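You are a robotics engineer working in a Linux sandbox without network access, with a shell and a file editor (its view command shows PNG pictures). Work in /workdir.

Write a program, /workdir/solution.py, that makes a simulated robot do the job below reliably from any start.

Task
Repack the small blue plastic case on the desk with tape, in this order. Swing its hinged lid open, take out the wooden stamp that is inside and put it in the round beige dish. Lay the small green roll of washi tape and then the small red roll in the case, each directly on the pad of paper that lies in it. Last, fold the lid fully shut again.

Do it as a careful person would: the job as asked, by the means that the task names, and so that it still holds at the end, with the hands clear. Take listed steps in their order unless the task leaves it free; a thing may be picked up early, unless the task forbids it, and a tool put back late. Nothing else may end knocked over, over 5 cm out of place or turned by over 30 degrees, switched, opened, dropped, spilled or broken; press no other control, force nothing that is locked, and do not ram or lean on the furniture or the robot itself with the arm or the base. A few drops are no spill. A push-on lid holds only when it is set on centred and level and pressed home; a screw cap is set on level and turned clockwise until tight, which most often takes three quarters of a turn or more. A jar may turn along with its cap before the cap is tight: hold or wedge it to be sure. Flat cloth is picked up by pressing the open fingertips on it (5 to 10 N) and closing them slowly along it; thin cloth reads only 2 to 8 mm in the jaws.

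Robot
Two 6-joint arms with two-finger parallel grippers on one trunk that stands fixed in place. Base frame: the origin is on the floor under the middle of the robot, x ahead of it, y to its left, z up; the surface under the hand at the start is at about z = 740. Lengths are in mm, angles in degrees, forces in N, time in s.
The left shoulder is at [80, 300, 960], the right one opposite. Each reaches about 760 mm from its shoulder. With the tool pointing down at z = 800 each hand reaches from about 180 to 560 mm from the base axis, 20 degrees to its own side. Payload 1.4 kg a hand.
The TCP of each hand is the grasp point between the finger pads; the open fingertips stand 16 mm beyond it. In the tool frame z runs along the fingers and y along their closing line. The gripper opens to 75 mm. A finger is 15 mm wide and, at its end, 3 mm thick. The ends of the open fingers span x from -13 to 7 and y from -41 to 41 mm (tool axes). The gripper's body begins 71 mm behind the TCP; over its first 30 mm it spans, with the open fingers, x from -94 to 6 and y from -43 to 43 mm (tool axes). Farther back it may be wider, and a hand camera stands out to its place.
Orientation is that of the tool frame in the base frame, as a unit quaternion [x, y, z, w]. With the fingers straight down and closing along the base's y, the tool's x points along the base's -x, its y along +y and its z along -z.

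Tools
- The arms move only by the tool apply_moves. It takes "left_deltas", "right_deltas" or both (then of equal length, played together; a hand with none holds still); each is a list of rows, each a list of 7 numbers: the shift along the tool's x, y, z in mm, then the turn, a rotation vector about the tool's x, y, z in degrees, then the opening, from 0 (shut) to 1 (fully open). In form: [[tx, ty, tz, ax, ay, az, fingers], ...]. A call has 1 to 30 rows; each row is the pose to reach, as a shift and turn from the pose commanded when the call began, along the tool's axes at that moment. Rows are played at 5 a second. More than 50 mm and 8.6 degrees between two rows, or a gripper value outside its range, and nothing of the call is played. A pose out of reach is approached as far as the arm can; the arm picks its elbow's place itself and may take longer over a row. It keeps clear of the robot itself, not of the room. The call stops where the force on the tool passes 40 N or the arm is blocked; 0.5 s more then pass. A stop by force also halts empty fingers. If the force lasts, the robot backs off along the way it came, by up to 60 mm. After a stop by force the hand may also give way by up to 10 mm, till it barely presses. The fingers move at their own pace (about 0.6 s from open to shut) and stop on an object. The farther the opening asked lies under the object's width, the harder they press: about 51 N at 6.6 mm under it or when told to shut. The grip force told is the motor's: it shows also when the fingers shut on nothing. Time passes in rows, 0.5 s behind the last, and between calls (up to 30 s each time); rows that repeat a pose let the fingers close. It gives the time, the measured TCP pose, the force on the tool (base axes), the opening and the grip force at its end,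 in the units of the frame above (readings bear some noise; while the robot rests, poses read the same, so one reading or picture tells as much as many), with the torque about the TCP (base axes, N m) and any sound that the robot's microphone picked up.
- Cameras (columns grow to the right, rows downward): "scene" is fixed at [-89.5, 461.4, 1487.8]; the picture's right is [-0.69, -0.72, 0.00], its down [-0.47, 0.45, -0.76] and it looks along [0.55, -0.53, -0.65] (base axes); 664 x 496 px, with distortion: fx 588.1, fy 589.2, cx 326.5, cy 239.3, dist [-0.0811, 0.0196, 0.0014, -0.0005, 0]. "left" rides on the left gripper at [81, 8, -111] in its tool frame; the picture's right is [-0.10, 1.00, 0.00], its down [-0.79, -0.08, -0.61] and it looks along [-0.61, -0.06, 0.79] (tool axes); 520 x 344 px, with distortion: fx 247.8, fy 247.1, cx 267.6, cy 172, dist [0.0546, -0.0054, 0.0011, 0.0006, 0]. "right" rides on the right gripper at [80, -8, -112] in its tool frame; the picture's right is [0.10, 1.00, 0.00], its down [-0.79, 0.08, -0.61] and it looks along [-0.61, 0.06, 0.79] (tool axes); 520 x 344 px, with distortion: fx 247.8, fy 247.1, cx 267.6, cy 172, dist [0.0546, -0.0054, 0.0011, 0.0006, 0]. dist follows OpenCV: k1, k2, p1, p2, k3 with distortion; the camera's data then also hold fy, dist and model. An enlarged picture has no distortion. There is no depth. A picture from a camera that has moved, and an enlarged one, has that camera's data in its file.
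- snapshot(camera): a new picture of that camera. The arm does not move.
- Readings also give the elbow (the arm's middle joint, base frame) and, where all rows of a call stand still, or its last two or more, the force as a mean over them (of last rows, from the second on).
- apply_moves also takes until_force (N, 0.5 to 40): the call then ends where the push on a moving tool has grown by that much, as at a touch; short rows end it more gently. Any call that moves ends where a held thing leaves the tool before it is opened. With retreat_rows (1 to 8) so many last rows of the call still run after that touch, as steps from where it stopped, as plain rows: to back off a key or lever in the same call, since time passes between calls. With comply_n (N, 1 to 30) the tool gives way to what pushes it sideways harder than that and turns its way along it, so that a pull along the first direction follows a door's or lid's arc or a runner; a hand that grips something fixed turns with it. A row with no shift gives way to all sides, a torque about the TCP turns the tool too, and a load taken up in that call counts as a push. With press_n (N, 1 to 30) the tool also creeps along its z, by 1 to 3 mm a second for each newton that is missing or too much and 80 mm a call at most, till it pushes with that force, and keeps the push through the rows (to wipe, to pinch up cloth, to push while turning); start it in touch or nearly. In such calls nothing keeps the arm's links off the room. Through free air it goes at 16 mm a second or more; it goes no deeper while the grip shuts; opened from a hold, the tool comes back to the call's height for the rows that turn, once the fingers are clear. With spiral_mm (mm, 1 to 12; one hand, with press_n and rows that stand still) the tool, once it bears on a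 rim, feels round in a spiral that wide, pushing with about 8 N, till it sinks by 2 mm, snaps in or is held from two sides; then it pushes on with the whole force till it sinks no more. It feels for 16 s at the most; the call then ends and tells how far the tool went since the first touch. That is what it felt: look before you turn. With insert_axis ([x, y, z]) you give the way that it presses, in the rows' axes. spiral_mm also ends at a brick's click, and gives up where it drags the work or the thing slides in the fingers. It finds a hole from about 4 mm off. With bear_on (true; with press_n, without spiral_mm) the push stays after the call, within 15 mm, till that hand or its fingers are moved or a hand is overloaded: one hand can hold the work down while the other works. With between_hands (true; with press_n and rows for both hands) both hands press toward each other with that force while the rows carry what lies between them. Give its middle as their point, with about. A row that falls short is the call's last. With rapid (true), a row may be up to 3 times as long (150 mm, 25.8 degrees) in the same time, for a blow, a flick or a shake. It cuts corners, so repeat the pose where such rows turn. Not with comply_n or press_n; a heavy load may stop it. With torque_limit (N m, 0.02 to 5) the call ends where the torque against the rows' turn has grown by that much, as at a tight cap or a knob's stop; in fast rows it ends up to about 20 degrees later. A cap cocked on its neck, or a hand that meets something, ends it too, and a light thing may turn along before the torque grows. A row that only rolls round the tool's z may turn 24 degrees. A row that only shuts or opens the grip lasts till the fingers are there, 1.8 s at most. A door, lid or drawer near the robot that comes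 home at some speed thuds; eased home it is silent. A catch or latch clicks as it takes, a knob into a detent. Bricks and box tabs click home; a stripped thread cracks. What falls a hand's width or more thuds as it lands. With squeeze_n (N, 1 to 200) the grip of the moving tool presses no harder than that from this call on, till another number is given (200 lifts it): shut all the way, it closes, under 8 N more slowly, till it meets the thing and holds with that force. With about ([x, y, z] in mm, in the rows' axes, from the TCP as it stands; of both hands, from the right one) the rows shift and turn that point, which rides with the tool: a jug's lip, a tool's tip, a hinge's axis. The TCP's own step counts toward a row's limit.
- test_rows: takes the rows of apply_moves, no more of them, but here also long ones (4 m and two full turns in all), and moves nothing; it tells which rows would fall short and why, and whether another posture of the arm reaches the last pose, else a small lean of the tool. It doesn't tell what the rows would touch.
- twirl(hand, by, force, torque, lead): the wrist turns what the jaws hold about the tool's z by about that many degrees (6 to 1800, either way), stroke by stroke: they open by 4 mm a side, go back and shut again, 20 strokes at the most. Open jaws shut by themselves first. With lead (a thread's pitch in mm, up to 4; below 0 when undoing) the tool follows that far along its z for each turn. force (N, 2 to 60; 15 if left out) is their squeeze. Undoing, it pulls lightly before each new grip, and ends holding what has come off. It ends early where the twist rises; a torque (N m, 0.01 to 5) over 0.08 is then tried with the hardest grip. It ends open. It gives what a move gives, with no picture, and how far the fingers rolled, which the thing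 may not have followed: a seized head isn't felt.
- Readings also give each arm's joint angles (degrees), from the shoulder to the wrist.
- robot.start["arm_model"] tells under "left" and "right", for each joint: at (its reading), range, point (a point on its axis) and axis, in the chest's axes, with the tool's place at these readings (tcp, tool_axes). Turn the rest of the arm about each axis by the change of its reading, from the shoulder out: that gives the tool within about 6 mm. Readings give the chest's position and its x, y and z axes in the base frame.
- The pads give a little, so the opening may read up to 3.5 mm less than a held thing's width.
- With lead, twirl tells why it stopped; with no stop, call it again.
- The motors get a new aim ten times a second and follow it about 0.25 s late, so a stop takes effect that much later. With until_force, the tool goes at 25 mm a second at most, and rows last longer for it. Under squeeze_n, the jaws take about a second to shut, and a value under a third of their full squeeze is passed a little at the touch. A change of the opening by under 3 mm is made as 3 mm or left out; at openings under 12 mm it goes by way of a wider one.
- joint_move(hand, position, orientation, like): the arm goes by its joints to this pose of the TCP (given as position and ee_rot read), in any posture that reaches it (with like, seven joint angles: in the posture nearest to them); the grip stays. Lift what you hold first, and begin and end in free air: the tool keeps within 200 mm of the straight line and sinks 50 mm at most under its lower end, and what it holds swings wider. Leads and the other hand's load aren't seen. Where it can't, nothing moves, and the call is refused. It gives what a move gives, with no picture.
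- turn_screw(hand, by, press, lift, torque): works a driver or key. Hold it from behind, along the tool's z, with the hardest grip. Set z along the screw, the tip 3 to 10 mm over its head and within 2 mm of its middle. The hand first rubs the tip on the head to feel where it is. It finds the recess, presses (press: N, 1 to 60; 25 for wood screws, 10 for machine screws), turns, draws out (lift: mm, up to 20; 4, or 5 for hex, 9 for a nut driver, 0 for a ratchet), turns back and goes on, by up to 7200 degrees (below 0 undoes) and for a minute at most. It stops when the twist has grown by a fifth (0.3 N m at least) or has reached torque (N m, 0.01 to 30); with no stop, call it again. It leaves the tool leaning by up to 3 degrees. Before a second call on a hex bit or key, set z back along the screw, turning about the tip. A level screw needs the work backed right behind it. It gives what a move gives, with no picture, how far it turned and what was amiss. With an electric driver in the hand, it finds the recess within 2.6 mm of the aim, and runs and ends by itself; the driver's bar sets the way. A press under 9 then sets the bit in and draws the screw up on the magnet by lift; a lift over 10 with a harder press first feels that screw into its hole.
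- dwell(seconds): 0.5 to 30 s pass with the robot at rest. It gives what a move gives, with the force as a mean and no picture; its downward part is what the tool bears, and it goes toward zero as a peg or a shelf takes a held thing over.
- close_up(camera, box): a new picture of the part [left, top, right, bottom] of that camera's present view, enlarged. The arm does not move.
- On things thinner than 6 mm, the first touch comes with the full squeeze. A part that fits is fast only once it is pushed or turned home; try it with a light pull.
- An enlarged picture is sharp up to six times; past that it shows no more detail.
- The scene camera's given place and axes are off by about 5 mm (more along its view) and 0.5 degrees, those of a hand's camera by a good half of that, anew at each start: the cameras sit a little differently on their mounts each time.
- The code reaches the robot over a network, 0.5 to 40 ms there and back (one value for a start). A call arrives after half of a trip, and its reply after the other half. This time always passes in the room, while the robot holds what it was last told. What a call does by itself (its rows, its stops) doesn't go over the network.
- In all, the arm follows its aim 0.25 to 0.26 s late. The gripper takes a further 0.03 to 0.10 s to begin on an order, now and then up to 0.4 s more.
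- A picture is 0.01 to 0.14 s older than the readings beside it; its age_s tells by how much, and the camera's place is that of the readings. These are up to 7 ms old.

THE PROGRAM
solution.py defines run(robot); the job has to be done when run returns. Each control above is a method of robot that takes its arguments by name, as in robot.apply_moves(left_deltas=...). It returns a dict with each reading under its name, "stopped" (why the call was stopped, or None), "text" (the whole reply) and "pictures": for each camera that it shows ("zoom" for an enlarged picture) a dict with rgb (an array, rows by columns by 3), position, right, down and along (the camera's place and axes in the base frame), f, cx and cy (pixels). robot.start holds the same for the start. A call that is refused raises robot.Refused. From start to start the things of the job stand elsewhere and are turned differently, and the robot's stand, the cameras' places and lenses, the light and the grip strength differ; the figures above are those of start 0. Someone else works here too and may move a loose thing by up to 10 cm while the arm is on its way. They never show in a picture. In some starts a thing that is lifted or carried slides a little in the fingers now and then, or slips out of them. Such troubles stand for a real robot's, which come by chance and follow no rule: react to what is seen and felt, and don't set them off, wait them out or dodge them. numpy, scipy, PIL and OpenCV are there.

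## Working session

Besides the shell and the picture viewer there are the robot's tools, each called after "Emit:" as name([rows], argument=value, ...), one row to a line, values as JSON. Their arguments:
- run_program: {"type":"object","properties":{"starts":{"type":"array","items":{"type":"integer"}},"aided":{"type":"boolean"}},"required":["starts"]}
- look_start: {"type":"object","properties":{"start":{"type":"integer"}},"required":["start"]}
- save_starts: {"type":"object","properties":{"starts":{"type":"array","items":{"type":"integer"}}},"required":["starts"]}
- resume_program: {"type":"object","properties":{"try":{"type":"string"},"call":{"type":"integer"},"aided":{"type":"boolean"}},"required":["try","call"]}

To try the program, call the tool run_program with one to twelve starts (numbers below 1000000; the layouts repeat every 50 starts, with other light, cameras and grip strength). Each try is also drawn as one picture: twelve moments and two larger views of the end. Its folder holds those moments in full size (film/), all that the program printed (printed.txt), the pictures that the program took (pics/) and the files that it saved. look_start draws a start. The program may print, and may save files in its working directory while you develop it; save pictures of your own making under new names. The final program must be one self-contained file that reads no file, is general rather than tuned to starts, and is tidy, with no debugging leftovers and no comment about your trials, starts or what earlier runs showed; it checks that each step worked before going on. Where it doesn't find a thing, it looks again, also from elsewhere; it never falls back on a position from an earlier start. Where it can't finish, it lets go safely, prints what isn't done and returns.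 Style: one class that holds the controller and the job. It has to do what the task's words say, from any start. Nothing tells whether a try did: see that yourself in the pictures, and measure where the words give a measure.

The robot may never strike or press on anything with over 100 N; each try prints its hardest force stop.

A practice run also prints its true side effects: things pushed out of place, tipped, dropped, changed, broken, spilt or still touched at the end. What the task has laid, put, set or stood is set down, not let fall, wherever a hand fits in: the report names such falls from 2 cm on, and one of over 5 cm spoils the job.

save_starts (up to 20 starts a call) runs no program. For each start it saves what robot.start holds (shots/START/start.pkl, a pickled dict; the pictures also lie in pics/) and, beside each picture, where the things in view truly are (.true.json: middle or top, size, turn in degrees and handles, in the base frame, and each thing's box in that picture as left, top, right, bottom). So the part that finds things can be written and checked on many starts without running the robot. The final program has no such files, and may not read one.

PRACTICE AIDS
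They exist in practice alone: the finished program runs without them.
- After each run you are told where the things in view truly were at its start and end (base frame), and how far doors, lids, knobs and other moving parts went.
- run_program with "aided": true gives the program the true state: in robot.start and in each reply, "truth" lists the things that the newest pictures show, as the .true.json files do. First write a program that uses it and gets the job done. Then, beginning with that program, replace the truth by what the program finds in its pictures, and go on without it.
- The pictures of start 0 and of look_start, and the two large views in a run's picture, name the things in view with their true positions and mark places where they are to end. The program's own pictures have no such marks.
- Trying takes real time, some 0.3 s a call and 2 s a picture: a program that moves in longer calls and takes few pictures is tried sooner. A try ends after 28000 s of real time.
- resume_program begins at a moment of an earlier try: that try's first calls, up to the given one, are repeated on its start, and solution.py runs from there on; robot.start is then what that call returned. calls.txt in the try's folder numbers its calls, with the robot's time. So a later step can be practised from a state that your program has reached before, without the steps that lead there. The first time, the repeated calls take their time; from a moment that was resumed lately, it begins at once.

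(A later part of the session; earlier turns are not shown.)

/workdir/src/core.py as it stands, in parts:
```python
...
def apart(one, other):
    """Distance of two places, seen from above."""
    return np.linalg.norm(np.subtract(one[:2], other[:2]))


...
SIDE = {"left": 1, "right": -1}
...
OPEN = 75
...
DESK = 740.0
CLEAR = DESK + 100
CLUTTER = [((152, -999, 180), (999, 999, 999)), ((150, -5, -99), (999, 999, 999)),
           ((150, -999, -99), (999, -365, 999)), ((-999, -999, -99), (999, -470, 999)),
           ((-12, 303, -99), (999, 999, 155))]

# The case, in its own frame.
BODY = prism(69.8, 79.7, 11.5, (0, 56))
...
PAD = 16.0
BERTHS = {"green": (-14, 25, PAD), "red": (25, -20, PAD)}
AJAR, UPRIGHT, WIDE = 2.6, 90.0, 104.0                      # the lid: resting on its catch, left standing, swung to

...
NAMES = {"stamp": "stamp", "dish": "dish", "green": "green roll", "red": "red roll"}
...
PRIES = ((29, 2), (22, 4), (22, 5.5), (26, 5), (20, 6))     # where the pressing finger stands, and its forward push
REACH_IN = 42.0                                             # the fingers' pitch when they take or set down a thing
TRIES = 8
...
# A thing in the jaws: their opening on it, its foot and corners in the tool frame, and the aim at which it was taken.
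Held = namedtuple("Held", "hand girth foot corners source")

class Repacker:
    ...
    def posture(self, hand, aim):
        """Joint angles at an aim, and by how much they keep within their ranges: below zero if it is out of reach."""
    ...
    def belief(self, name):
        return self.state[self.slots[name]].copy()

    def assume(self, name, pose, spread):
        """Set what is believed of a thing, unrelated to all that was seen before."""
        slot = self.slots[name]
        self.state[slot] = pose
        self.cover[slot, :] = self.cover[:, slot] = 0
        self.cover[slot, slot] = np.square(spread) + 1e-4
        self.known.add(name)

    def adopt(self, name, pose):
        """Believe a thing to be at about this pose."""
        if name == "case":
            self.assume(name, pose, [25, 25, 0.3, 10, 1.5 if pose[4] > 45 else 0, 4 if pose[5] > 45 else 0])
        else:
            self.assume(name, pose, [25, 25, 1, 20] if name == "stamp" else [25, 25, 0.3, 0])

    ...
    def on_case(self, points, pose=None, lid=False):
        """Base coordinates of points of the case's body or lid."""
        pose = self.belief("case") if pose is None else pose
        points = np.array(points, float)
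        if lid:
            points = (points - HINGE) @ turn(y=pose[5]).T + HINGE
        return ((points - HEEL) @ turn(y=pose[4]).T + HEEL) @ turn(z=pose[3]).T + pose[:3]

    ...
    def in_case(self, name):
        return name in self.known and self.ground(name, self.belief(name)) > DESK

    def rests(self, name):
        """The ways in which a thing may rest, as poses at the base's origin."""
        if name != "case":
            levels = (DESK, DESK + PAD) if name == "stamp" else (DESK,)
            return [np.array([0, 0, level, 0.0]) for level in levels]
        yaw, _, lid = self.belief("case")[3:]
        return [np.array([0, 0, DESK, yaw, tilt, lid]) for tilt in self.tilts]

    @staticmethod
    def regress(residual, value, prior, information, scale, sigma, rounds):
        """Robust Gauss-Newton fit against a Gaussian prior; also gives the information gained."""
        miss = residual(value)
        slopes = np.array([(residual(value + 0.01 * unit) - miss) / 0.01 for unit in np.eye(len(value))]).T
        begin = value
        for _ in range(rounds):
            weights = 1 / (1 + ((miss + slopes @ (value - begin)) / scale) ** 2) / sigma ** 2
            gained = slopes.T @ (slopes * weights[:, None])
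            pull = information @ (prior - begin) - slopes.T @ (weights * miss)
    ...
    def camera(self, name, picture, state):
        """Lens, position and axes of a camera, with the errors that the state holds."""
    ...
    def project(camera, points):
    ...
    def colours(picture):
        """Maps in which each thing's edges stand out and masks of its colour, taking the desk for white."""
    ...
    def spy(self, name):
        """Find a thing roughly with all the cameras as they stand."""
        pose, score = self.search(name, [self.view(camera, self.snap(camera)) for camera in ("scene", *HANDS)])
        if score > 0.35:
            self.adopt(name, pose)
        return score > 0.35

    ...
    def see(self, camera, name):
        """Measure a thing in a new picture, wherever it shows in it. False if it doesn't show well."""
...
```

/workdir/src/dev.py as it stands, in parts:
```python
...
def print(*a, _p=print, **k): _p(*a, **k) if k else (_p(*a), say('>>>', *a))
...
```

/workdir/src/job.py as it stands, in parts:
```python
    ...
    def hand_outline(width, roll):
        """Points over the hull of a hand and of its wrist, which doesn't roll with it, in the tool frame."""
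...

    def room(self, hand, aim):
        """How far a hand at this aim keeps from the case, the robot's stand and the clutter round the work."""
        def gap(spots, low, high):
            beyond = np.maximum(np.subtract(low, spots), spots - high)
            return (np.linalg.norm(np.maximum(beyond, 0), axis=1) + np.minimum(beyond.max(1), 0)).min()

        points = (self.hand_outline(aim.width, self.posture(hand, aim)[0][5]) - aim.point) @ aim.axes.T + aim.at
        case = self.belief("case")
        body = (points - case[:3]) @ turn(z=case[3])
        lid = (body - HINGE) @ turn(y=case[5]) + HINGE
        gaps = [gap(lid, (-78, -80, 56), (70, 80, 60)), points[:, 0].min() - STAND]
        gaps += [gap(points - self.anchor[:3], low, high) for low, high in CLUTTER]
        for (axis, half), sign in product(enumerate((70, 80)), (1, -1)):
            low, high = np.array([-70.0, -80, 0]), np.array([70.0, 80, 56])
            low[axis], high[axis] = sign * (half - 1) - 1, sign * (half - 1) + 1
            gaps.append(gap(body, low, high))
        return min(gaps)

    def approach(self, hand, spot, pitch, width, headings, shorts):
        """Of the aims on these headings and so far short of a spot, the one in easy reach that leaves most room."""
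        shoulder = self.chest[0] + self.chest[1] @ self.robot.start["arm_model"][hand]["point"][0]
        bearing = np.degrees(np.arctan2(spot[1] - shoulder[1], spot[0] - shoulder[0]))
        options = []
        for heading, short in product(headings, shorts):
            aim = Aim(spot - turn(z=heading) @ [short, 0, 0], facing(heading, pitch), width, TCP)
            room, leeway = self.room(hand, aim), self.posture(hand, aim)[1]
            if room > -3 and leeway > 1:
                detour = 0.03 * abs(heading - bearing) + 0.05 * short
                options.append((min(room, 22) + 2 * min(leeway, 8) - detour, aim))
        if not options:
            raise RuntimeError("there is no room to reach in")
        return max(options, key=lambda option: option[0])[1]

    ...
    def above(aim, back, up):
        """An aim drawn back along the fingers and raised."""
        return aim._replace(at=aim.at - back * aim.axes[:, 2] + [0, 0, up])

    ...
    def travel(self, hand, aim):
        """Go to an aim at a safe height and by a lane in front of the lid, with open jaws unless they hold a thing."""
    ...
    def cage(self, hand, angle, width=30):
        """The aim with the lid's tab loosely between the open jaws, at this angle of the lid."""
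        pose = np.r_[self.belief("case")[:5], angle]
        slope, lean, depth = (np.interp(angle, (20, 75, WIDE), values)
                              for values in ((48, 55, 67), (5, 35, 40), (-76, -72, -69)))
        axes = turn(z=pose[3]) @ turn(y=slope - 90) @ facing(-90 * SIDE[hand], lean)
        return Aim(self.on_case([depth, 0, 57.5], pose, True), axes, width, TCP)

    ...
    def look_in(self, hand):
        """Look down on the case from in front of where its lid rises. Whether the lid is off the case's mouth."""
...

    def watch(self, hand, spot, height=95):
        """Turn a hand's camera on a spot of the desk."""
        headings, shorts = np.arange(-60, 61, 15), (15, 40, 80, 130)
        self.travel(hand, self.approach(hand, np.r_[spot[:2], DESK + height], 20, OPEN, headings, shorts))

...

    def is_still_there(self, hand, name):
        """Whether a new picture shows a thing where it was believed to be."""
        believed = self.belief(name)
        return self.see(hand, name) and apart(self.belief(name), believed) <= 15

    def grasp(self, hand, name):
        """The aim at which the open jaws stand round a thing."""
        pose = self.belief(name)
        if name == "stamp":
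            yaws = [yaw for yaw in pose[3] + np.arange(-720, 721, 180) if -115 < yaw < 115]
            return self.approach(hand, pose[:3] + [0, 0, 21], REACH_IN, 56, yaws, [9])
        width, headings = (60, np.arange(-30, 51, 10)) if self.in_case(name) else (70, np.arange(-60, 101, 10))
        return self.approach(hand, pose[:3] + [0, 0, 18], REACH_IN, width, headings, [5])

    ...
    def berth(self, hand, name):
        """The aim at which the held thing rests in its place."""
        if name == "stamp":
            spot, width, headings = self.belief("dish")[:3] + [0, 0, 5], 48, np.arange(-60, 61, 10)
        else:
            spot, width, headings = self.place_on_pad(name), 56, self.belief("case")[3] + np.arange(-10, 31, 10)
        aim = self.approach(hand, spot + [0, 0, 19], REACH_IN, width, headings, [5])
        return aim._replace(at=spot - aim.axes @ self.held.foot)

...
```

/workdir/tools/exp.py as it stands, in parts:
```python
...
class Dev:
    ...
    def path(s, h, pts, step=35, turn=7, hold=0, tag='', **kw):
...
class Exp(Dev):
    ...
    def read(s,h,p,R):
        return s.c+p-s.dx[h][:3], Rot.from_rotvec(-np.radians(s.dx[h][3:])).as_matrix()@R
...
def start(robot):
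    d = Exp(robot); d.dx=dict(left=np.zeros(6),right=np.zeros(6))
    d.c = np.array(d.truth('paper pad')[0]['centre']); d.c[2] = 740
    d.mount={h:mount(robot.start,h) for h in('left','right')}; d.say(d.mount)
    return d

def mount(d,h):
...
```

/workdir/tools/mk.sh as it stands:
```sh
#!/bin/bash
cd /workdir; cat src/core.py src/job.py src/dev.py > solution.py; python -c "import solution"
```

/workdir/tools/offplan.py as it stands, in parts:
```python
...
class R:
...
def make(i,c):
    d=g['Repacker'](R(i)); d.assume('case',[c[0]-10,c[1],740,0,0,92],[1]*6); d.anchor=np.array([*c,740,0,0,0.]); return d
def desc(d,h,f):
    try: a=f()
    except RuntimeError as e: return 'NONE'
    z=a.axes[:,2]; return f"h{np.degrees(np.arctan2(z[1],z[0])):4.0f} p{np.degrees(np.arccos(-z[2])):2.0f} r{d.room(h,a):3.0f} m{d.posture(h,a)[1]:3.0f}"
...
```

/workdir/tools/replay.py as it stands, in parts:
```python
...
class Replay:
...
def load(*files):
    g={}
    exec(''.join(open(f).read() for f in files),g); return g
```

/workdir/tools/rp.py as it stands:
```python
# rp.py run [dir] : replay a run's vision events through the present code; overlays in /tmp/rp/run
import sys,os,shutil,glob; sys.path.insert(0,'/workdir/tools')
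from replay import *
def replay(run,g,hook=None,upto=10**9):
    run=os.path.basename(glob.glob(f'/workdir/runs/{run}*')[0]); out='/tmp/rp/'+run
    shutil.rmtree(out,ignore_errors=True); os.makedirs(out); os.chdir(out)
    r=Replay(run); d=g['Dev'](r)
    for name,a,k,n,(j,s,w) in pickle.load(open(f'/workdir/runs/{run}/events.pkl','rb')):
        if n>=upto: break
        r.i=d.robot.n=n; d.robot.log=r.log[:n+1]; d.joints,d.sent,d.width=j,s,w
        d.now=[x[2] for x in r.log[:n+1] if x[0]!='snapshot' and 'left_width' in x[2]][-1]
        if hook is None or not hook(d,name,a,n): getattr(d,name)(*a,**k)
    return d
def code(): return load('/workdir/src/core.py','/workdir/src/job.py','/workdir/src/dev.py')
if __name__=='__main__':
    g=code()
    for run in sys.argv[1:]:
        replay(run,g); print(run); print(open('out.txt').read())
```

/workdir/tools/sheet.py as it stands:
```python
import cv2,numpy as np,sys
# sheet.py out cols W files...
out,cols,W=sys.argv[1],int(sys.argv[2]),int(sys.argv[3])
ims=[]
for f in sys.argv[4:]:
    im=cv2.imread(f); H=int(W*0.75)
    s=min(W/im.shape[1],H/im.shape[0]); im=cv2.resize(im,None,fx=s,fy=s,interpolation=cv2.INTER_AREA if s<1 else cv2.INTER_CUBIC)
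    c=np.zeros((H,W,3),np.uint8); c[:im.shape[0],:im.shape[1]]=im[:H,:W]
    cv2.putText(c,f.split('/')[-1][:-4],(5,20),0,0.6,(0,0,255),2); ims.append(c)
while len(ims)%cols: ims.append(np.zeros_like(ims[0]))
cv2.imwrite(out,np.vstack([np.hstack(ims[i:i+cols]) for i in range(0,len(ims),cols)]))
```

```bash
cd /workdir; python tools/sheet.py /workdir/view/s.jpg 3 520 runs/045_start52/v105_right_green.jpg runs/045_start52/v110_right_green.jpg runs/045_start52/v115_right_green.jpg runs/045_start52/v120_right_green.jpg runs/045_start58/v121_right_red.jpg runs/045_start58/v125_right_red.jpg; cat tools/replay.py
```

```text
import pickle,sys,os
class Replay:
    class Refused(Exception): pass
    def __init__(s,run):
        s.log=pickle.load(open(f'/workdir/runs/{run}/log.pkl','rb')); s.start=s.log[0][2]; s.i=0
    def __getattr__(s,name):
        def f(**kw):
            s.i+=1
            if s.i>=len(s.log): raise StopIteration
            assert s.log[s.i][0]==name,(s.i,name,s.log[s.i][0])
            return s.log[s.i][2]
        return f
def load(*files):
    g={}
    exec(''.join(open(f).read() for f in files),g); return g
```

View /workdir/view/s.jpg

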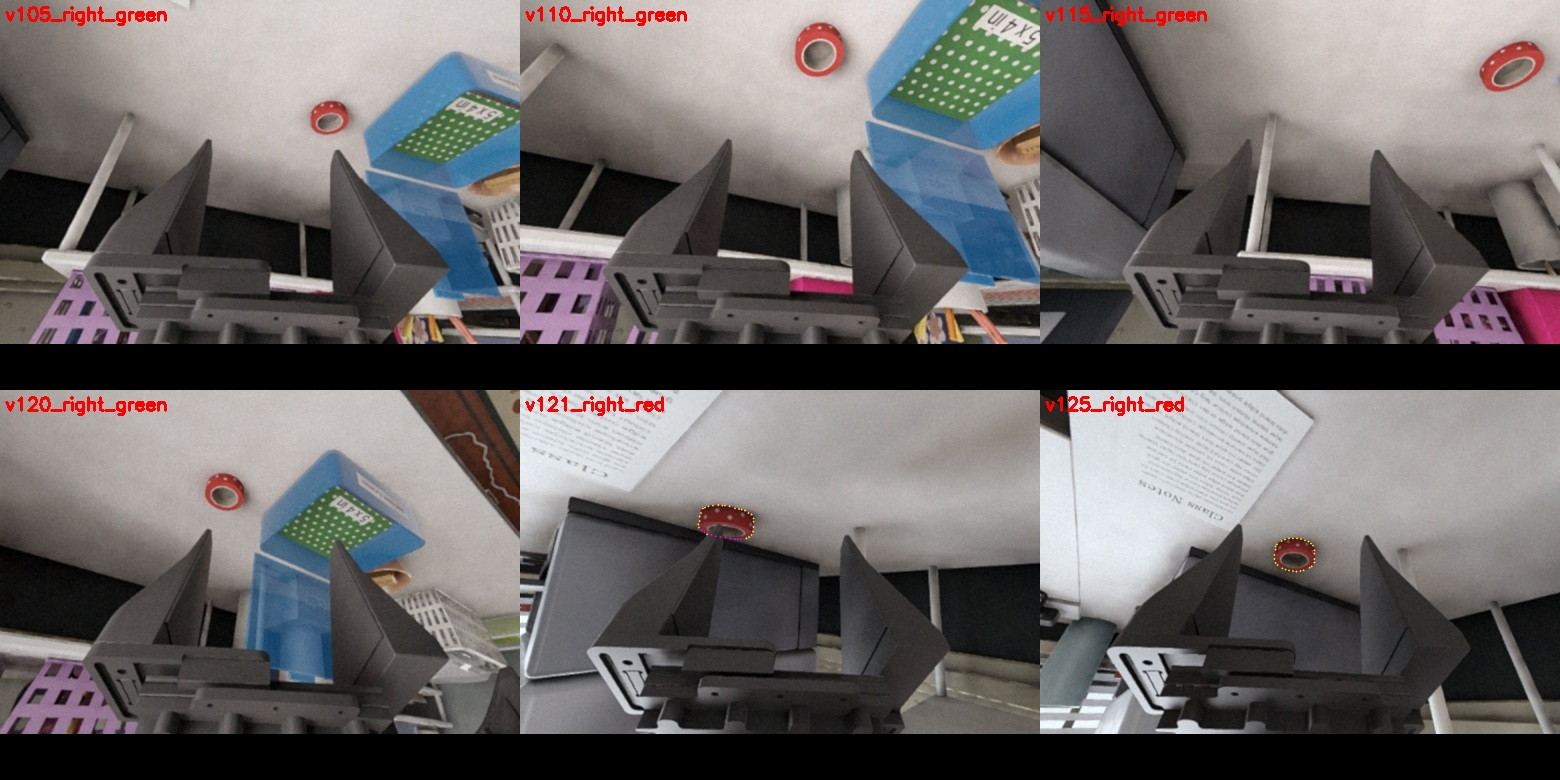

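```bash
cd /workdir; cat > /tmp/t.py <<'EOF'
import sys; sys.path.insert(0,'/workdir/tools')
from rp import *
import cv2, numpy as np
g=code()
r=Replay('045_start52'); 
ims=[]
for i in (7,101):
    while r.log[i][0]!='snapshot' or 'scene' not in r.log[i][2]['pictures']: i+=1
    p=r.log[i][2]['pictures']['scene']; m=g['Repacker'].colours(p)[1]['green']
    im=p['rgb'][:,:,::-1].copy(); ims.append(im); im2=im.copy(); im2[m]=(255,0,255); 
cv2.imwrite('/workdir/view/s.jpg',np.hstack([ims[0],im2]))
names={}
for run in ('045_start58',):
    r=Replay(run)
    for _,_,rep in r.log:
        for t in rep.get('truth',[]):
            names[t['name']]=t
for n,t in names.items():
    if t['centre'][1]<-330 or 'shelf' in n or 'stand' in n: print(n,t['centre'],t.get('size'),t.get('yaw'),t.get('foot_top_z'))
EOF
python /tmp/t.py; cat tools/offplan.py
```

```text
washi tape [527.0, -491.0, 747.0] [48.0, 48.0, 15.0] -167.0 [740.0, 755.0]
class card [400.0, -430.0, 741.0] [105.0, 148.0, 2.0] -180.0 [740.0, 742.0]
coloured pencil [714.0, -334.0, 1001.0] [8.0, 7.0, 165.0] 151.0 [944.0, 1057.0]
import sys,pickle; sys.path.insert(0,'/workdir/tools')
from replay import load
import numpy as np
np.set_printoptions(precision=0,suppress=True,linewidth=200)
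g=load('/workdir/src/core.py','/workdir/src/job.py')
class R:
    class Refused(Exception): pass
    def __init__(s,i): s.start=pickle.load(open(f'/workdir/shots/{i}/start.pkl','rb'))
def make(i,c):
    d=g['Repacker'](R(i)); d.assume('case',[c[0]-10,c[1],740,0,0,92],[1]*6); d.anchor=np.array([*c,740,0,0,0.]); return d
def desc(d,h,f):
    try: a=f()
    except RuntimeError as e: return 'NONE'
    z=a.axes[:,2]; return f"h{np.degrees(np.arctan2(z[1],z[0])):4.0f} p{np.degrees(np.arccos(-z[2])):2.0f} r{d.room(h,a):3.0f} m{d.posture(h,a)[1]:3.0f}"
if __name__=='__main__':
  for i,c,dish,rolls in pickle.load(open('/workdir/tools/layouts.pkl','rb')):
    d=make(i,c)
    out=[]
    d.assume('dish',[c[0]+dish[0][0],c[1]+dish[0][1],740,0],[1]*4)
    d.assume('stamp',[c[0]-10+41,c[1],756,0],[1]*4)
    out.append(desc(d,'left',lambda:d.grasp('left','stamp')))
    a=d.grasp('left','stamp'); d.held=g['Held'](0,0,a.axes.T@(d.belief('stamp')[:3]-a.at),0,0)
    out.append(desc(d,'left',lambda:d.berth('left','stamp')))
    for r,n in zip(rolls,('green','red')):
        d.assume(n,[c[0]+r[0],c[1]+r[1],740,0],[1]*4)
        out.append(desc(d,'right',lambda:d.grasp('right',n)))
        d.held=g['Held'](0,0,g['facing'](0,42).T@[5,0,-18.],0,0)
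        out.append(desc(d,'right',lambda:d.berth('right',n)))
    print(i,c,' | '.join(out))
```

View /workdir/view/s.jpg

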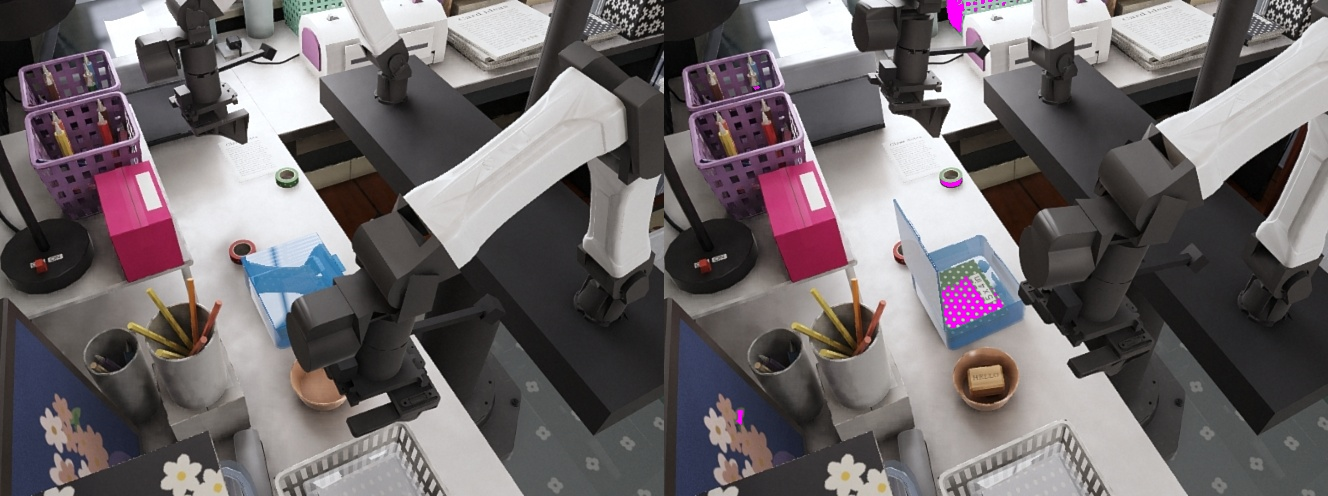

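```bash
cd /workdir; cat > /tmp/t.py <<'EOF'
import sys; sys.path.insert(0,'/workdir/tools')
from rp import *
import cv2, numpy as np
g=code(); cams={}
def hook(d,name,a,n):
    if name=='see':
        d.see(*a); cams[n+1]=(a,d.camera(a[0],d.picture,d.state),d.anchor); return True
d=replay('045_start58',g,hook)
out=[]
anchor=np.array([460-15,-30-12,740.])
for n in (119,121,125):
    a,c,_=cams[n]
    xs=np.arange(300,-200,-1.); ys=np.arange(-200,-700,-1.)
    P=np.array([[x,y,0] for x in xs for y in ys])+anchor
    uv=d.project(c,P).reshape(len(xs),len(ys),2).astype(np.float32)
    im=cv2.remap(c[0]['rgb'][:,:,::-1],uv[...,0],uv[...,1],cv2.INTER_LINEAR); im=np.clip(im*1.3,0,255).astype(np.uint8)
    for k in range(0,500,50):
        cv2.line(im,(k,0),(k,499),(0,255,255),1); cv2.line(im,(0,k),(499,k),(0,255,255),1)
        cv2.putText(im,str(int(ys[k])),(k+2,495),0,0.35,(0,0,255)); cv2.putText(im,str(int(xs[k])),(2,k+11),0,0.35,(0,0,255))
    out.append(im); print(n,c[1]-anchor)
cv2.imwrite('/workdir/view/s.jpg',np.hstack(out))
pickle.dump({n:(c[1],c[2],{k:v for k,v in c[0].items()}) for n,(a,c,_) in cams.items() if n>=119},open('/tmp/cams58.pkl','wb'))
EOF
python /tmp/t.py
```

```text
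119 [ -72.4 -315.6  174.8]
121 [ -43.1 -260.9   81. ]
125 [ -59.8 -249.5  173.6]
```

View /workdir/view/s.jpg

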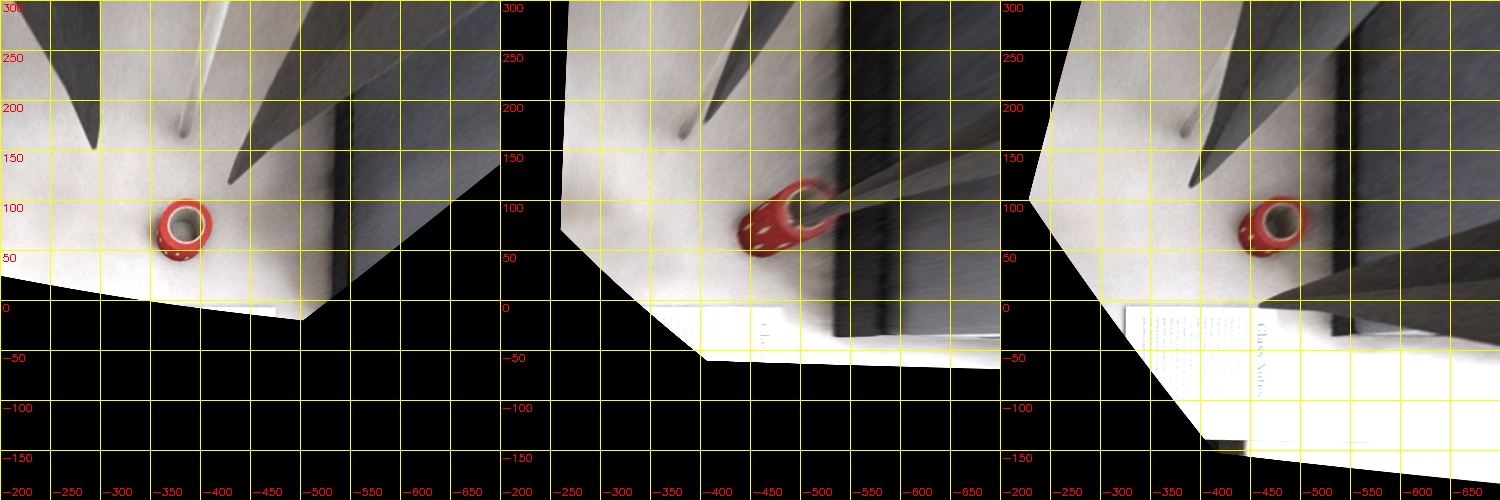

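```bash
cd /workdir; python - <<'EOF'
p='src/core.py'; s=open(p).read()
old=s[s.index("CLUTTER = ["):s.index("# The case, in its own frame.")]
new='''CLUTTER = {"shelf": ((152, -999, 180), (999, 999, 999)), "shelf's leg": ((155, -394, -99), (180, -370, 999)),
           "pen cups": ((150, -5, -99), (999, 999, 999)), "basket": ((-12, 303, -99), (999, 999, 155)),
           "grey box": ((-42, -999, -99), (999, -524, 999)), "side table": ((-999, -999, -99), (999, -620, 999))}

'''
s=s.replace(old,new); open(p,'w').write(s)
p='src/job.py'; s=open(p).read()
s=s.replace("for low, high in CLUTTER]","for low, high in CLUTTER.values()]"); open(p,'w').write(s)
EOF
cat > tools/feas.py <<'EOF'
import sys; sys.path.insert(0,'/workdir/tools')
from offplan import *
from multiprocessing import Pool
def cell(a):
    c,dx,dy=a; d=make(0,c); spot=np.array([c[0]+dx,c[1]+dy,758.])
    for p,ch in ((42,'.'),(50,'5')):
        try: d.approach('right',spot,p,70,np.arange(-90,101,10),[5]); return ch
        except RuntimeError: pass
    try: d.approach('right',spot,50,62,np.arange(-90,101,10),[12]); return 's'
    except RuntimeError: return '#'
xs=range(210,-121,-15); ys=range(-110,-500,-20)
if __name__=='__main__':
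  with Pool() as P:
    maps=[np.array(P.map(cell,[(c,x,y) for x in xs for y in ys])).reshape(len(xs),-1) for c in ((410,20),(460,70),(460,-30),(510,70),(510,-30))]
  for i,x in enumerate(xs): print(f'{x:5d}','   '.join(''.join(m[i]) for m in maps))
EOF
nproc; time python tools/feas.py; python - <<'EOF'
import pickle,numpy as np
L=pickle.load(open('/workdir/tools/layouts.pkl','rb')); print(sorted({tuple(np.round(l[1]).astype(int).tolist()) for l in L})); R=np.array([r[:2] for l in L for r in l[3]]); print(R.min(0),R.max(0),np.percentile(R[:,0],[10,25,50,75,90]))
EOF
for r in 045_start53 045_start54 042_start8; do grep "see r green\|see r red" runs/$r/out.txt | awk '{print $4,$7,$8,$9,$10,$11,$12}' | sed -E 's/\[[0-9]+\/.*\] \[/[/' | cut -c1-40 | tr '\n' ';'; echo; done
```

```text
2
  210 ####################   ####################   ####################   ####################   ####################
  195 ####################   ####################   ####################   ####################   ####################
  180 ####################   ####################   ####################   ####################   ####################
  165 5555555555ssssss####   5555555555ssssssss##   5555555555ssssss####   5555555555ssssssss##   5555555555ssssss####
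  150 555555555555555555s#   555555555555555555s#   555555555555555555s#   555555555555555555s#   555555555555555555s#
  135 ..................5#   ..................s#   ..................5#   ..................s#   ..................5#
  120 ..................5#   ..................5#   ..................5#   ..................5#   ..................5#
  105 ..................5s   ..................5s   ..................5s   ..................5s   ..................5s
   90 ...................5   ...................5   ...................5   ...................s   ...................5
   75 ...................5   ...................5   ...................5   ...................5   ...................5
   60 ....................   ....................   ....................   ....................   ....................
   45 ....................   ....................   ....................   ....................   ....................
   30 ....................   ....................   ....................   ....................   ....................
   15 ....................   ....................   ....................   ....................   ....................
    0 ....................   ....................   ....................   ....................   ....................
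  -15 ....................   ....................   ....................   ....................   ....................
  -30 ....................   ....................   ....................   ....................   ....................
  -45 ....................   ....................   ....................   ....................   ....................
  -60 ....................   ....................   ....................   ....................   ....................
  -75 ....................   ....................   ....................   ....................   ....................
  -90 ....................   ....................   ....................   ....................   ....................
 -105 ....................   ....................   ....................   ....................   ....................
 -120 ....................   ....................   ....................   ....................   ....................
[(410, 20), (460, -30), (460, 20), (460, 70), (510, -30), (510, 20), (510, 70)]
[-114 -381] [ 112 -126] [-86.5  -48.5    9.5   59.75  95.1 ]
green [ 413.7 -239.1;green [ 414.1 -240.;green [ 413.9 -240.3;red [ 494.7 -171.3;red [-inf/0 -inf/0 42/42] [ 497.4 -107.;red [ 496.7 -106.9;red [ 495.8 -107.7;red [ 494.2 -107.4;
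green [-inf/0 21/22 22/22] [ 445.9 -281.;green [ 463.7 -282.1;green [ 466. -282.4;green [ 466.3 -281.6;green [ 465.9 -281.7;red [ 558.4 -394.5;red [ 558. -394.9;red [ 557.8 -394.7;
green [-inf/0 43/45 44/44] [ 406.6 -263.;green [ 405.7 -263.5;green [ 405.3 -263.8;green [ 405.7 -265.4;green [-inf/0 -inf/0 18/19] [ 493.4 -303;green [ 493.4 -306.5;green [ 493.5 -306.3;green [ 493.1 -306.;red [ 502.2 -422.5;red [ 501.7 -422.4;red [ 500.6 -423.5;
real	3m36.875s
user	6m49.662s
sys	0m3.665s
```

```bash
cd /workdir; cat > /tmp/t.py <<'EOF'
import sys; sys.path.insert(0,'/workdir/tools')
from offplan import *
turn,facing,Aim,TCP=g['turn'],g['facing'],g['Aim'],g['TCP']
for c in ((410,20),(460,70),(460,-30),(510,70),(510,-30)):
    d=make(0,c); cx=np.clip(480,c[0]-30,c[0]-5)-3; d.assume('case',[cx,c[1],740,0,0,92],[1]*6); h='left' if c[1]>0 else 'right'; s=g['SIDE'][h]
    row=[]
    for ang,slope,lean,depth in ((104,67,40,-69),(110,70,40,-68),(110,75,45,-68),(116,75,45,-68),(122,80,45,-68),(122,85,50,-68)):
        pose=np.r_[d.belief('case')[:5],ang]; axes=turn(y=slope-90)@facing(-90*s,lean); a=Aim(d.on_case([depth,0,57.5],pose,True),axes,30,TCP)
        pts=(d.hand_outline(30,d.posture(h,a)[0][5]))@a.axes.T+a.at-[*c,740]
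        row.append(f'{ang}: maxx {pts[:,0].max():.0f}@z{pts[pts[:,0].argmax(),2]:.0f},y{pts[pts[:,0].argmax(),1]:.0f} m{d.posture(h,a)[1]:.0f}')
    print(c,' | '.join(row))
EOF
python /tmp/t.py; grep -h "on the way" runs/04[0-5]*/*.txt 2>/dev/null | head -3; ls runs/045_start58 | grep -v jpg
```

```text
(410, 20) 104: maxx 124@z253,y37 m57 | 110: maxx 141@z246,y37 m56 | 110: maxx 147@z240,y41 m53 | 116: maxx 161@z234,y41 m51 | 122: maxx 178@z224,y41 m37 | 122: maxx 182@z217,y44 m33
(460, 70) 104: maxx 124@z253,y37 m49 | 110: maxx 141@z246,y37 m45 | 110: maxx 147@z240,y41 m39 | 116: maxx 161@z234,y41 m33 | 122: maxx 178@z224,y41 m7 | 122: maxx 182@z217,y44 m-99
(460, -30) 104: maxx 138@z361,y-43 m50 | 110: maxx 160@z353,y-43 m40 | 110: maxx 175@z345,y-55 m34 | 116: maxx 189@z338,y-55 m27 | 122: maxx 215@z325,y-55 m-99 | 122: maxx 228@z314,y-66 m-99
(510, 70) 104: maxx 99@z253,y37 m45 | 110: maxx 116@z246,y37 m33 | 110: maxx 122@z240,y41 m24 | 116: maxx 136@z234,y41 m14 | 122: maxx 153@z224,y41 m-99 | 122: maxx 157@z217,y44 m-99
(510, -30) 104: maxx 113@z360,y-45 m39 | 110: maxx 136@z352,y-45 m26 | 110: maxx 151@z344,y-56 m16 | 116: maxx 165@z337,y-57 m-0 | 122: maxx 191@z324,y-57 m-99 | 122: maxx 203@z313,y-67 m-99
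calls.txt
events.pkl
film
film.png
log.pkl
out.txt
pics
printed.txt
solution.py
```

```bash
cd /workdir; python - <<'EOF'
p='src/core.py'; s=open(p).read()
s=s.replace("AJAR, UPRIGHT, WIDE = 2.6, 90.0, 104.0","AJAR, UPRIGHT, WIDE = 2.6, 90.0, 106.0")
s=s.replace("REACH_IN = 42.0                                             # the fingers' pitch when they take or set down a thing",
            "PITCHES = (42, 50)                                          # of the fingers on a thing: as a rule, and if cramped")
s=s.replace('"shelf": ((152, -999, 180)','"shelf": ((152, -999, 95)')
s=s.replace('''Held = namedtuple("Held", "hand girth foot corners source")''','''Held = namedtuple("Held", "hand girth foot corners source")''')
open(p,'w').write(s)
p='src/job.py'; s=open(p).read()
old=s[s.index("    def approach(self"):s.index("    @staticmethod\n    def above(")]
new='''    def approach(self, hand, spot, pitches, width, headings, shorts):
        """The aim in easy reach that leaves most room, on one of these headings and so far short of a spot.

        Of the pitches, the first is taken that allows any.
        """
        shoulder = self.chest[0] + self.chest[1] @ self.robot.start["arm_model"][hand]["point"][0]
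        bearing = np.degrees(np.arctan2(spot[1] - shoulder[1], spot[0] - shoulder[0]))
        for pitch in pitches:
            options = []
            for heading, short in product(headings, shorts):
                aim = Aim(spot - turn(z=heading) @ [short, 0, 0], facing(heading, pitch), width, TCP)
                angles, leeway = self.posture(hand, aim)
                room = self.room(aim, angles[5])
                if room > -3 and leeway > 1:
                    detour = 0.03 * abs(heading - bearing) + 0.05 * short
                    options.append((min(room, 22) + 2 * min(leeway, 8) - detour, aim))
            if options:
                return max(options, key=lambda option: option[0])[1]
        raise RuntimeError("there is no room to reach in")

'''
s=s.replace(old,new)
s=s.replace('''    def room(self, hand, aim):
        """How far a hand at this aim keeps from the case, the robot's stand and the clutter round the work."""''','''    def room(self, aim, roll):
        """How far a hand at this aim and roll keeps from the case, the robot's stand and the clutter round the work."""''')
s=s.replace("self.hand_outline(aim.width, self.posture(hand, aim)[0][5])","self.hand_outline(aim.width, roll)")
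s=s.replace("((48, 55, 67), (5, 35, 40), (-76, -72, -69))","((48, 55, 66), (5, 35, 40), (-76, -72, -69))")
old=s[s.index("    def watch(self"):s.index("    def is_still_there(")]
new='''    def watch(self, hand, spot, height=95, pitch=20):
        """Turn a hand's camera on a spot of the desk."""
        headings, shorts = np.arange(-60, 61, 15), (15, 40, 80, 130, 200, 280)
        self.travel(hand, self.approach(hand, np.r_[spot[:2], DESK + height], [pitch], OPEN, headings, shorts))

    def sight(self, hand, name):
        """Measure a thing from close by; where it isn't as believed, search the desk for it from several places."""
        vantages = list(VANTAGES)
        if name == "stamp" and name not in self.known | self.handled:
            self.adopt(name, [*self.on_case([30, 0, PAD]), 0])
        elif name not in self.known:
            self.spy(name)
        for _ in range(2 * len(VANTAGES) + 3):
            if name in self.known:
                believed = self.belief(name)
                if self.in_case(name):
                    self.look_in(hand)
                else:
                    self.watch(hand, believed)
                if not self.see(hand, name):
                    self.known.remove(name)
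                elif apart(self.belief(name), believed) < 40:
                    return
            elif vantages:
                x, y, pitch = vantages.pop(0)
                self.watch(hand, self.anchor[:2] + [x, y * SIDE[hand]], 170, pitch)
                if not self.see(hand, name) and not self.spy(name) and name == "stamp":
                    self.look_in(hand)
                    self.see(hand, name)
        raise RuntimeError(f"the {NAMES[name]} is not to be seen")

'''
s=s.replace(old,new)
s=s.replace("[0, 0, 21], REACH_IN, 56","[0, 0, 21], PITCHES, 56").replace("[0, 0, 18], REACH_IN, width","[0, 0, 18], PITCHES, width").replace("(70, np.arange(-60, 101, 10))","(70, np.arange(-90, 101, 10))")
s=s.replace("        aim = self.approach(hand, spot + [0, 0, 19], REACH_IN, width, headings, [5])","        pitch = np.degrees(np.arccos(-self.held.source.axes[2, 2]))\n        aim = self.approach(hand, spot + [0, 0, 19], [pitch], width, headings, [5])")
open(p,'w').write(s)
p='src/core.py'; s=open(p).read()
s=s.replace('''
# The case, in its own frame.''','''# Places to search from, ahead of the case's place and to a hand's side of it, with the fingers' pitch.
VANTAGES = ((-10, 250, 20), (-55, 250, 0), (40, 170, 20), (30, 400, 20), (-55, 400, 0), (-55, 130, 0))

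# The case, in its own frame.''')
open(p,'w').write(s)
p='tools/offplan.py'; s=open(p).read()
s=s.replace("d.room(h,a)","d.room(a,d.posture(h,a)[0][5])").replace("d.held=g['Held'](0,0,a.axes.T@(d.belief('stamp')[:3]-a.at),0,0)","d.held=g['Held'](0,0,a.axes.T@(d.belief('stamp')[:3]-a.at),0,a)").replace("g['facing'](0,42).T@[5,0,-18.],0,0)","g['facing'](0,42).T@[5,0,-18.],0,a)")
open(p,'w').write(s)
EOF
tools/mk.sh; awk 'length>120{print FILENAME": "FNR": "length}' src/core.py src/job.py; sed -n 62,74p src/core.py
cat > /tmp/t.py <<'EOF'
import sys; sys.path.insert(0,'/workdir/tools')
from offplan import *
turn,facing,Aim,TCP=g['turn'],g['facing'],g['Aim'],g['TCP']
for c in ((410,20),(460,-30),(510,70)):
  d=make(0,c)
  for h in ('right','left'):
    got=[]; d.travel=lambda hh,a: got.append(a); row=[]; seen=0
    X,Y=np.meshgrid(np.arange(190,-121,-20),np.arange(110,491,20)*g['SIDE'][h],indexing='ij'); P=np.c_[X.ravel()+c[0],Y.ravel()+c[1],np.full(X.size,748)]
    for x,y,p in g['VANTAGES']:
        d.watch(h,d.anchor[:2]+[x,y*g['SIDE'][h]],170,p); a=got[-1]; row.append(desc(d,h,lambda:a)+str(a.at[:2]-c))
        o,ax=d.mount[h]; cam=(d.robot.start['pictures'][h],a.at+a.axes@o,a.axes@ax); uv=d.project(cam,P)
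        seen=seen+((uv[:,0]>25)&(uv[:,0]<495)&(uv[:,1]>20)&((uv[:,1]<135)|((uv[:,1]<225)&((abs(uv[:,0]-267)<45)|(abs(uv[:,0]-267)>175))))).astype(int)
    print(c,h,' | '.join(row))
    if h=='right' and c[0]==410: print('\n'.join(f'{x:5d} '+''.join(map(str,r)) for x,r in zip(X[:,0],seen.reshape(X.shape))))
  # pitch 50 berths
  d.held=g['Held'](0,0,facing(0,50).T@[5,0,-18.],0,Aim(0,facing(0,50)))
  print([desc(d,'right',lambda:d.berth('right',n)) for n in ('green','red')])
  d.assume('red',[c[0]+67,c[1]-461,740,0],[1]*4); print(desc(d,'right',lambda:d.grasp('right','red')))
EOF
python /tmp/t.py
```

```text
TCP, TIP = np.zeros(3), np.array([0.0, 0.0, 16.0])
OPEN = 75
STAND, NEAR, FAR = 175.0, 360.0, 480.0                      # x of the robot's front and of the ends of easy reach

# The desk: its height, the hands' height when they travel, and boxes round the case's place that hold other things.
DESK = 740.0
CLEAR = DESK + 100
CLUTTER = {"shelf": ((152, -999, 95), (999, 999, 999)), "shelf's leg": ((155, -394, -99), (180, -370, 999)),
           "pen cups": ((150, -5, -99), (999, 999, 999)), "basket": ((-12, 303, -99), (999, 999, 155)),
           "grey box": ((-42, -999, -99), (999, -524, 999)), "side table": ((-999, -999, -99), (999, -620, 999))}
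# Places to search from, ahead of the case's place and to a hand's side of it, with the fingers' pitch.
VANTAGES = ((-10, 250, 20), (-55, 250, 0), (40, 170, 20), (30, 400, 20), (-55, 400, 0), (-55, 130, 0))

(410, 20) right h  15 p20 r 60 m 48[ -24. -254.] | h   0 p 0 r 48 m 27[ -69. -254.] | h  15 p20 r 32 m 44[  26. -174.] | h -15 p20 r 45 m 46[  16. -396.] | h   0 p 0 r 38 m 26[ -69. -396.] | h   0 p 0 r 53 m 23[ -68. -138.]
  190 33433333333323332333
  170 33434443344434433433
  150 23454443444434433444
  130 23454444444434333443
  110 13444444444433333443
   90 24444455444323333443
   70 32444555333323334432
   50 32445434433324443332
   30 33444444323324333332
   10 32244444444222222221
  -10 22234444432222222221
  -30 22344433322222222221
  -50 33323332222222222111
  -70 22223322222222111111
  -90 22221112222211111111
 -110 22211111100001111111
(410, 20) left h  30 p20 r 27 m 44[-23. 242.] | h   0 p 0 r 35 m 27[-70. 250.] | h -15 p20 r 32 m 45[ 26. 174.] | h   0 p20 r 26 m 47[-50. 400.] | h   0 p 0 r 27 m 26[-69. 396.] | h   0 p 0 r 53 m 25[-68. 138.]
['h  10 p50 r  8 m 55', 'h -10 p50 r 13 m 46']
h -60 p42 r 12 m 57
(460, -30) right h   0 p20 r 89 m 46[ -25. -250.] | h   0 p 0 r 80 m 23[ -70. -250.] | h  15 p20 r 32 m 41[  26. -174.] | h -15 p20 r 45 m 41[  16. -396.] | h   0 p 0 r 38 m 21[ -69. -396.] | h   0 p 0 r 62 m 21[ -69. -134.]
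(460, -30) left h  30 p20 r 27 m 39[-23. 242.] | h   0 p 0 r 29 m 23[-69. 254.] | h -15 p20 r 32 m 39[ 26. 174.] | h   0 p20 r 26 m 47[-50. 400.] | h   0 p 0 r 27 m 23[-69. 396.] | h   0 p 0 r 61 m 17[-68. 138.]
['h  10 p50 r  8 m 57', 'h -10 p50 r 13 m 52']
h -60 p42 r 12 m 60
(510, 70) right h  15 p20 r 85 m 40[ -24. -254.] | h   0 p 0 r 77 m 14[ -69. -254.] | h  15 p20 r 32 m 27[  26. -174.] | h   0 p20 r 49 m 37[  15. -400.] | h   0 p 0 r 54 m 17[ -70. -400.] | h   0 p 0 r 83 m  9[ -90. -150.]
(510, 70) left h  30 p20 r 27 m 39[-23. 242.] | h   0 p 0 r 35 m 17[-70. 250.] | h   0 p20 r 33 m 35[ 25. 170.] | h   0 p20 r 26 m 39[-50. 400.] | h   0 p 0 r 27 m 11[-69. 396.] | h   0 p 0 r 62 m 15[-69. 134.]
['h  10 p50 r  8 m 59', 'h -10 p50 r 13 m 48']
h -60 p42 r 12 m 54
```

```bash
cd /workdir; sed -i 's/VANTAGES = .*/VANTAGES = ((-10, 250, 20), (-55, 250, -6), (40, 170, 20), (30, 400, 20), (-55, 400, -6), (-55, 130, 0))/' src/core.py; tools/mk.sh; python /tmp/t.py | sed -n '17,19p;21p;24p' | cut -c1-260
```

```text
 -110 22211111222111111111
(410, 20) left h  30 p20 r 27 m 44[-23. 242.] | h 180 p 6 r 32 m 21[-70. 250.] | h -15 p20 r 32 m 45[ 26. 174.] | h   0 p20 r 26 m 47[-50. 400.] | h-165 p 6 r 25 m 19[-69. 396.] | h   0 p 0 r 53 m 25[-68. 138.]
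['h  10 p50 r  8 m 55', 'h -10 p50 r 13 m 46']
(460, -30) right h   0 p20 r 89 m 46[ -25. -250.] | h 180 p 6 r 60 m 16[ -70. -250.] | h  15 p20 r 32 m 41[  26. -174.] | h -15 p20 r 45 m 41[  16. -396.] | h 165 p 6 r 37 m 13[ -69. -396.] | h   0 p 0 r 62 m 21[ -69. -134.]
h -60 p42 r 12 m 60
```

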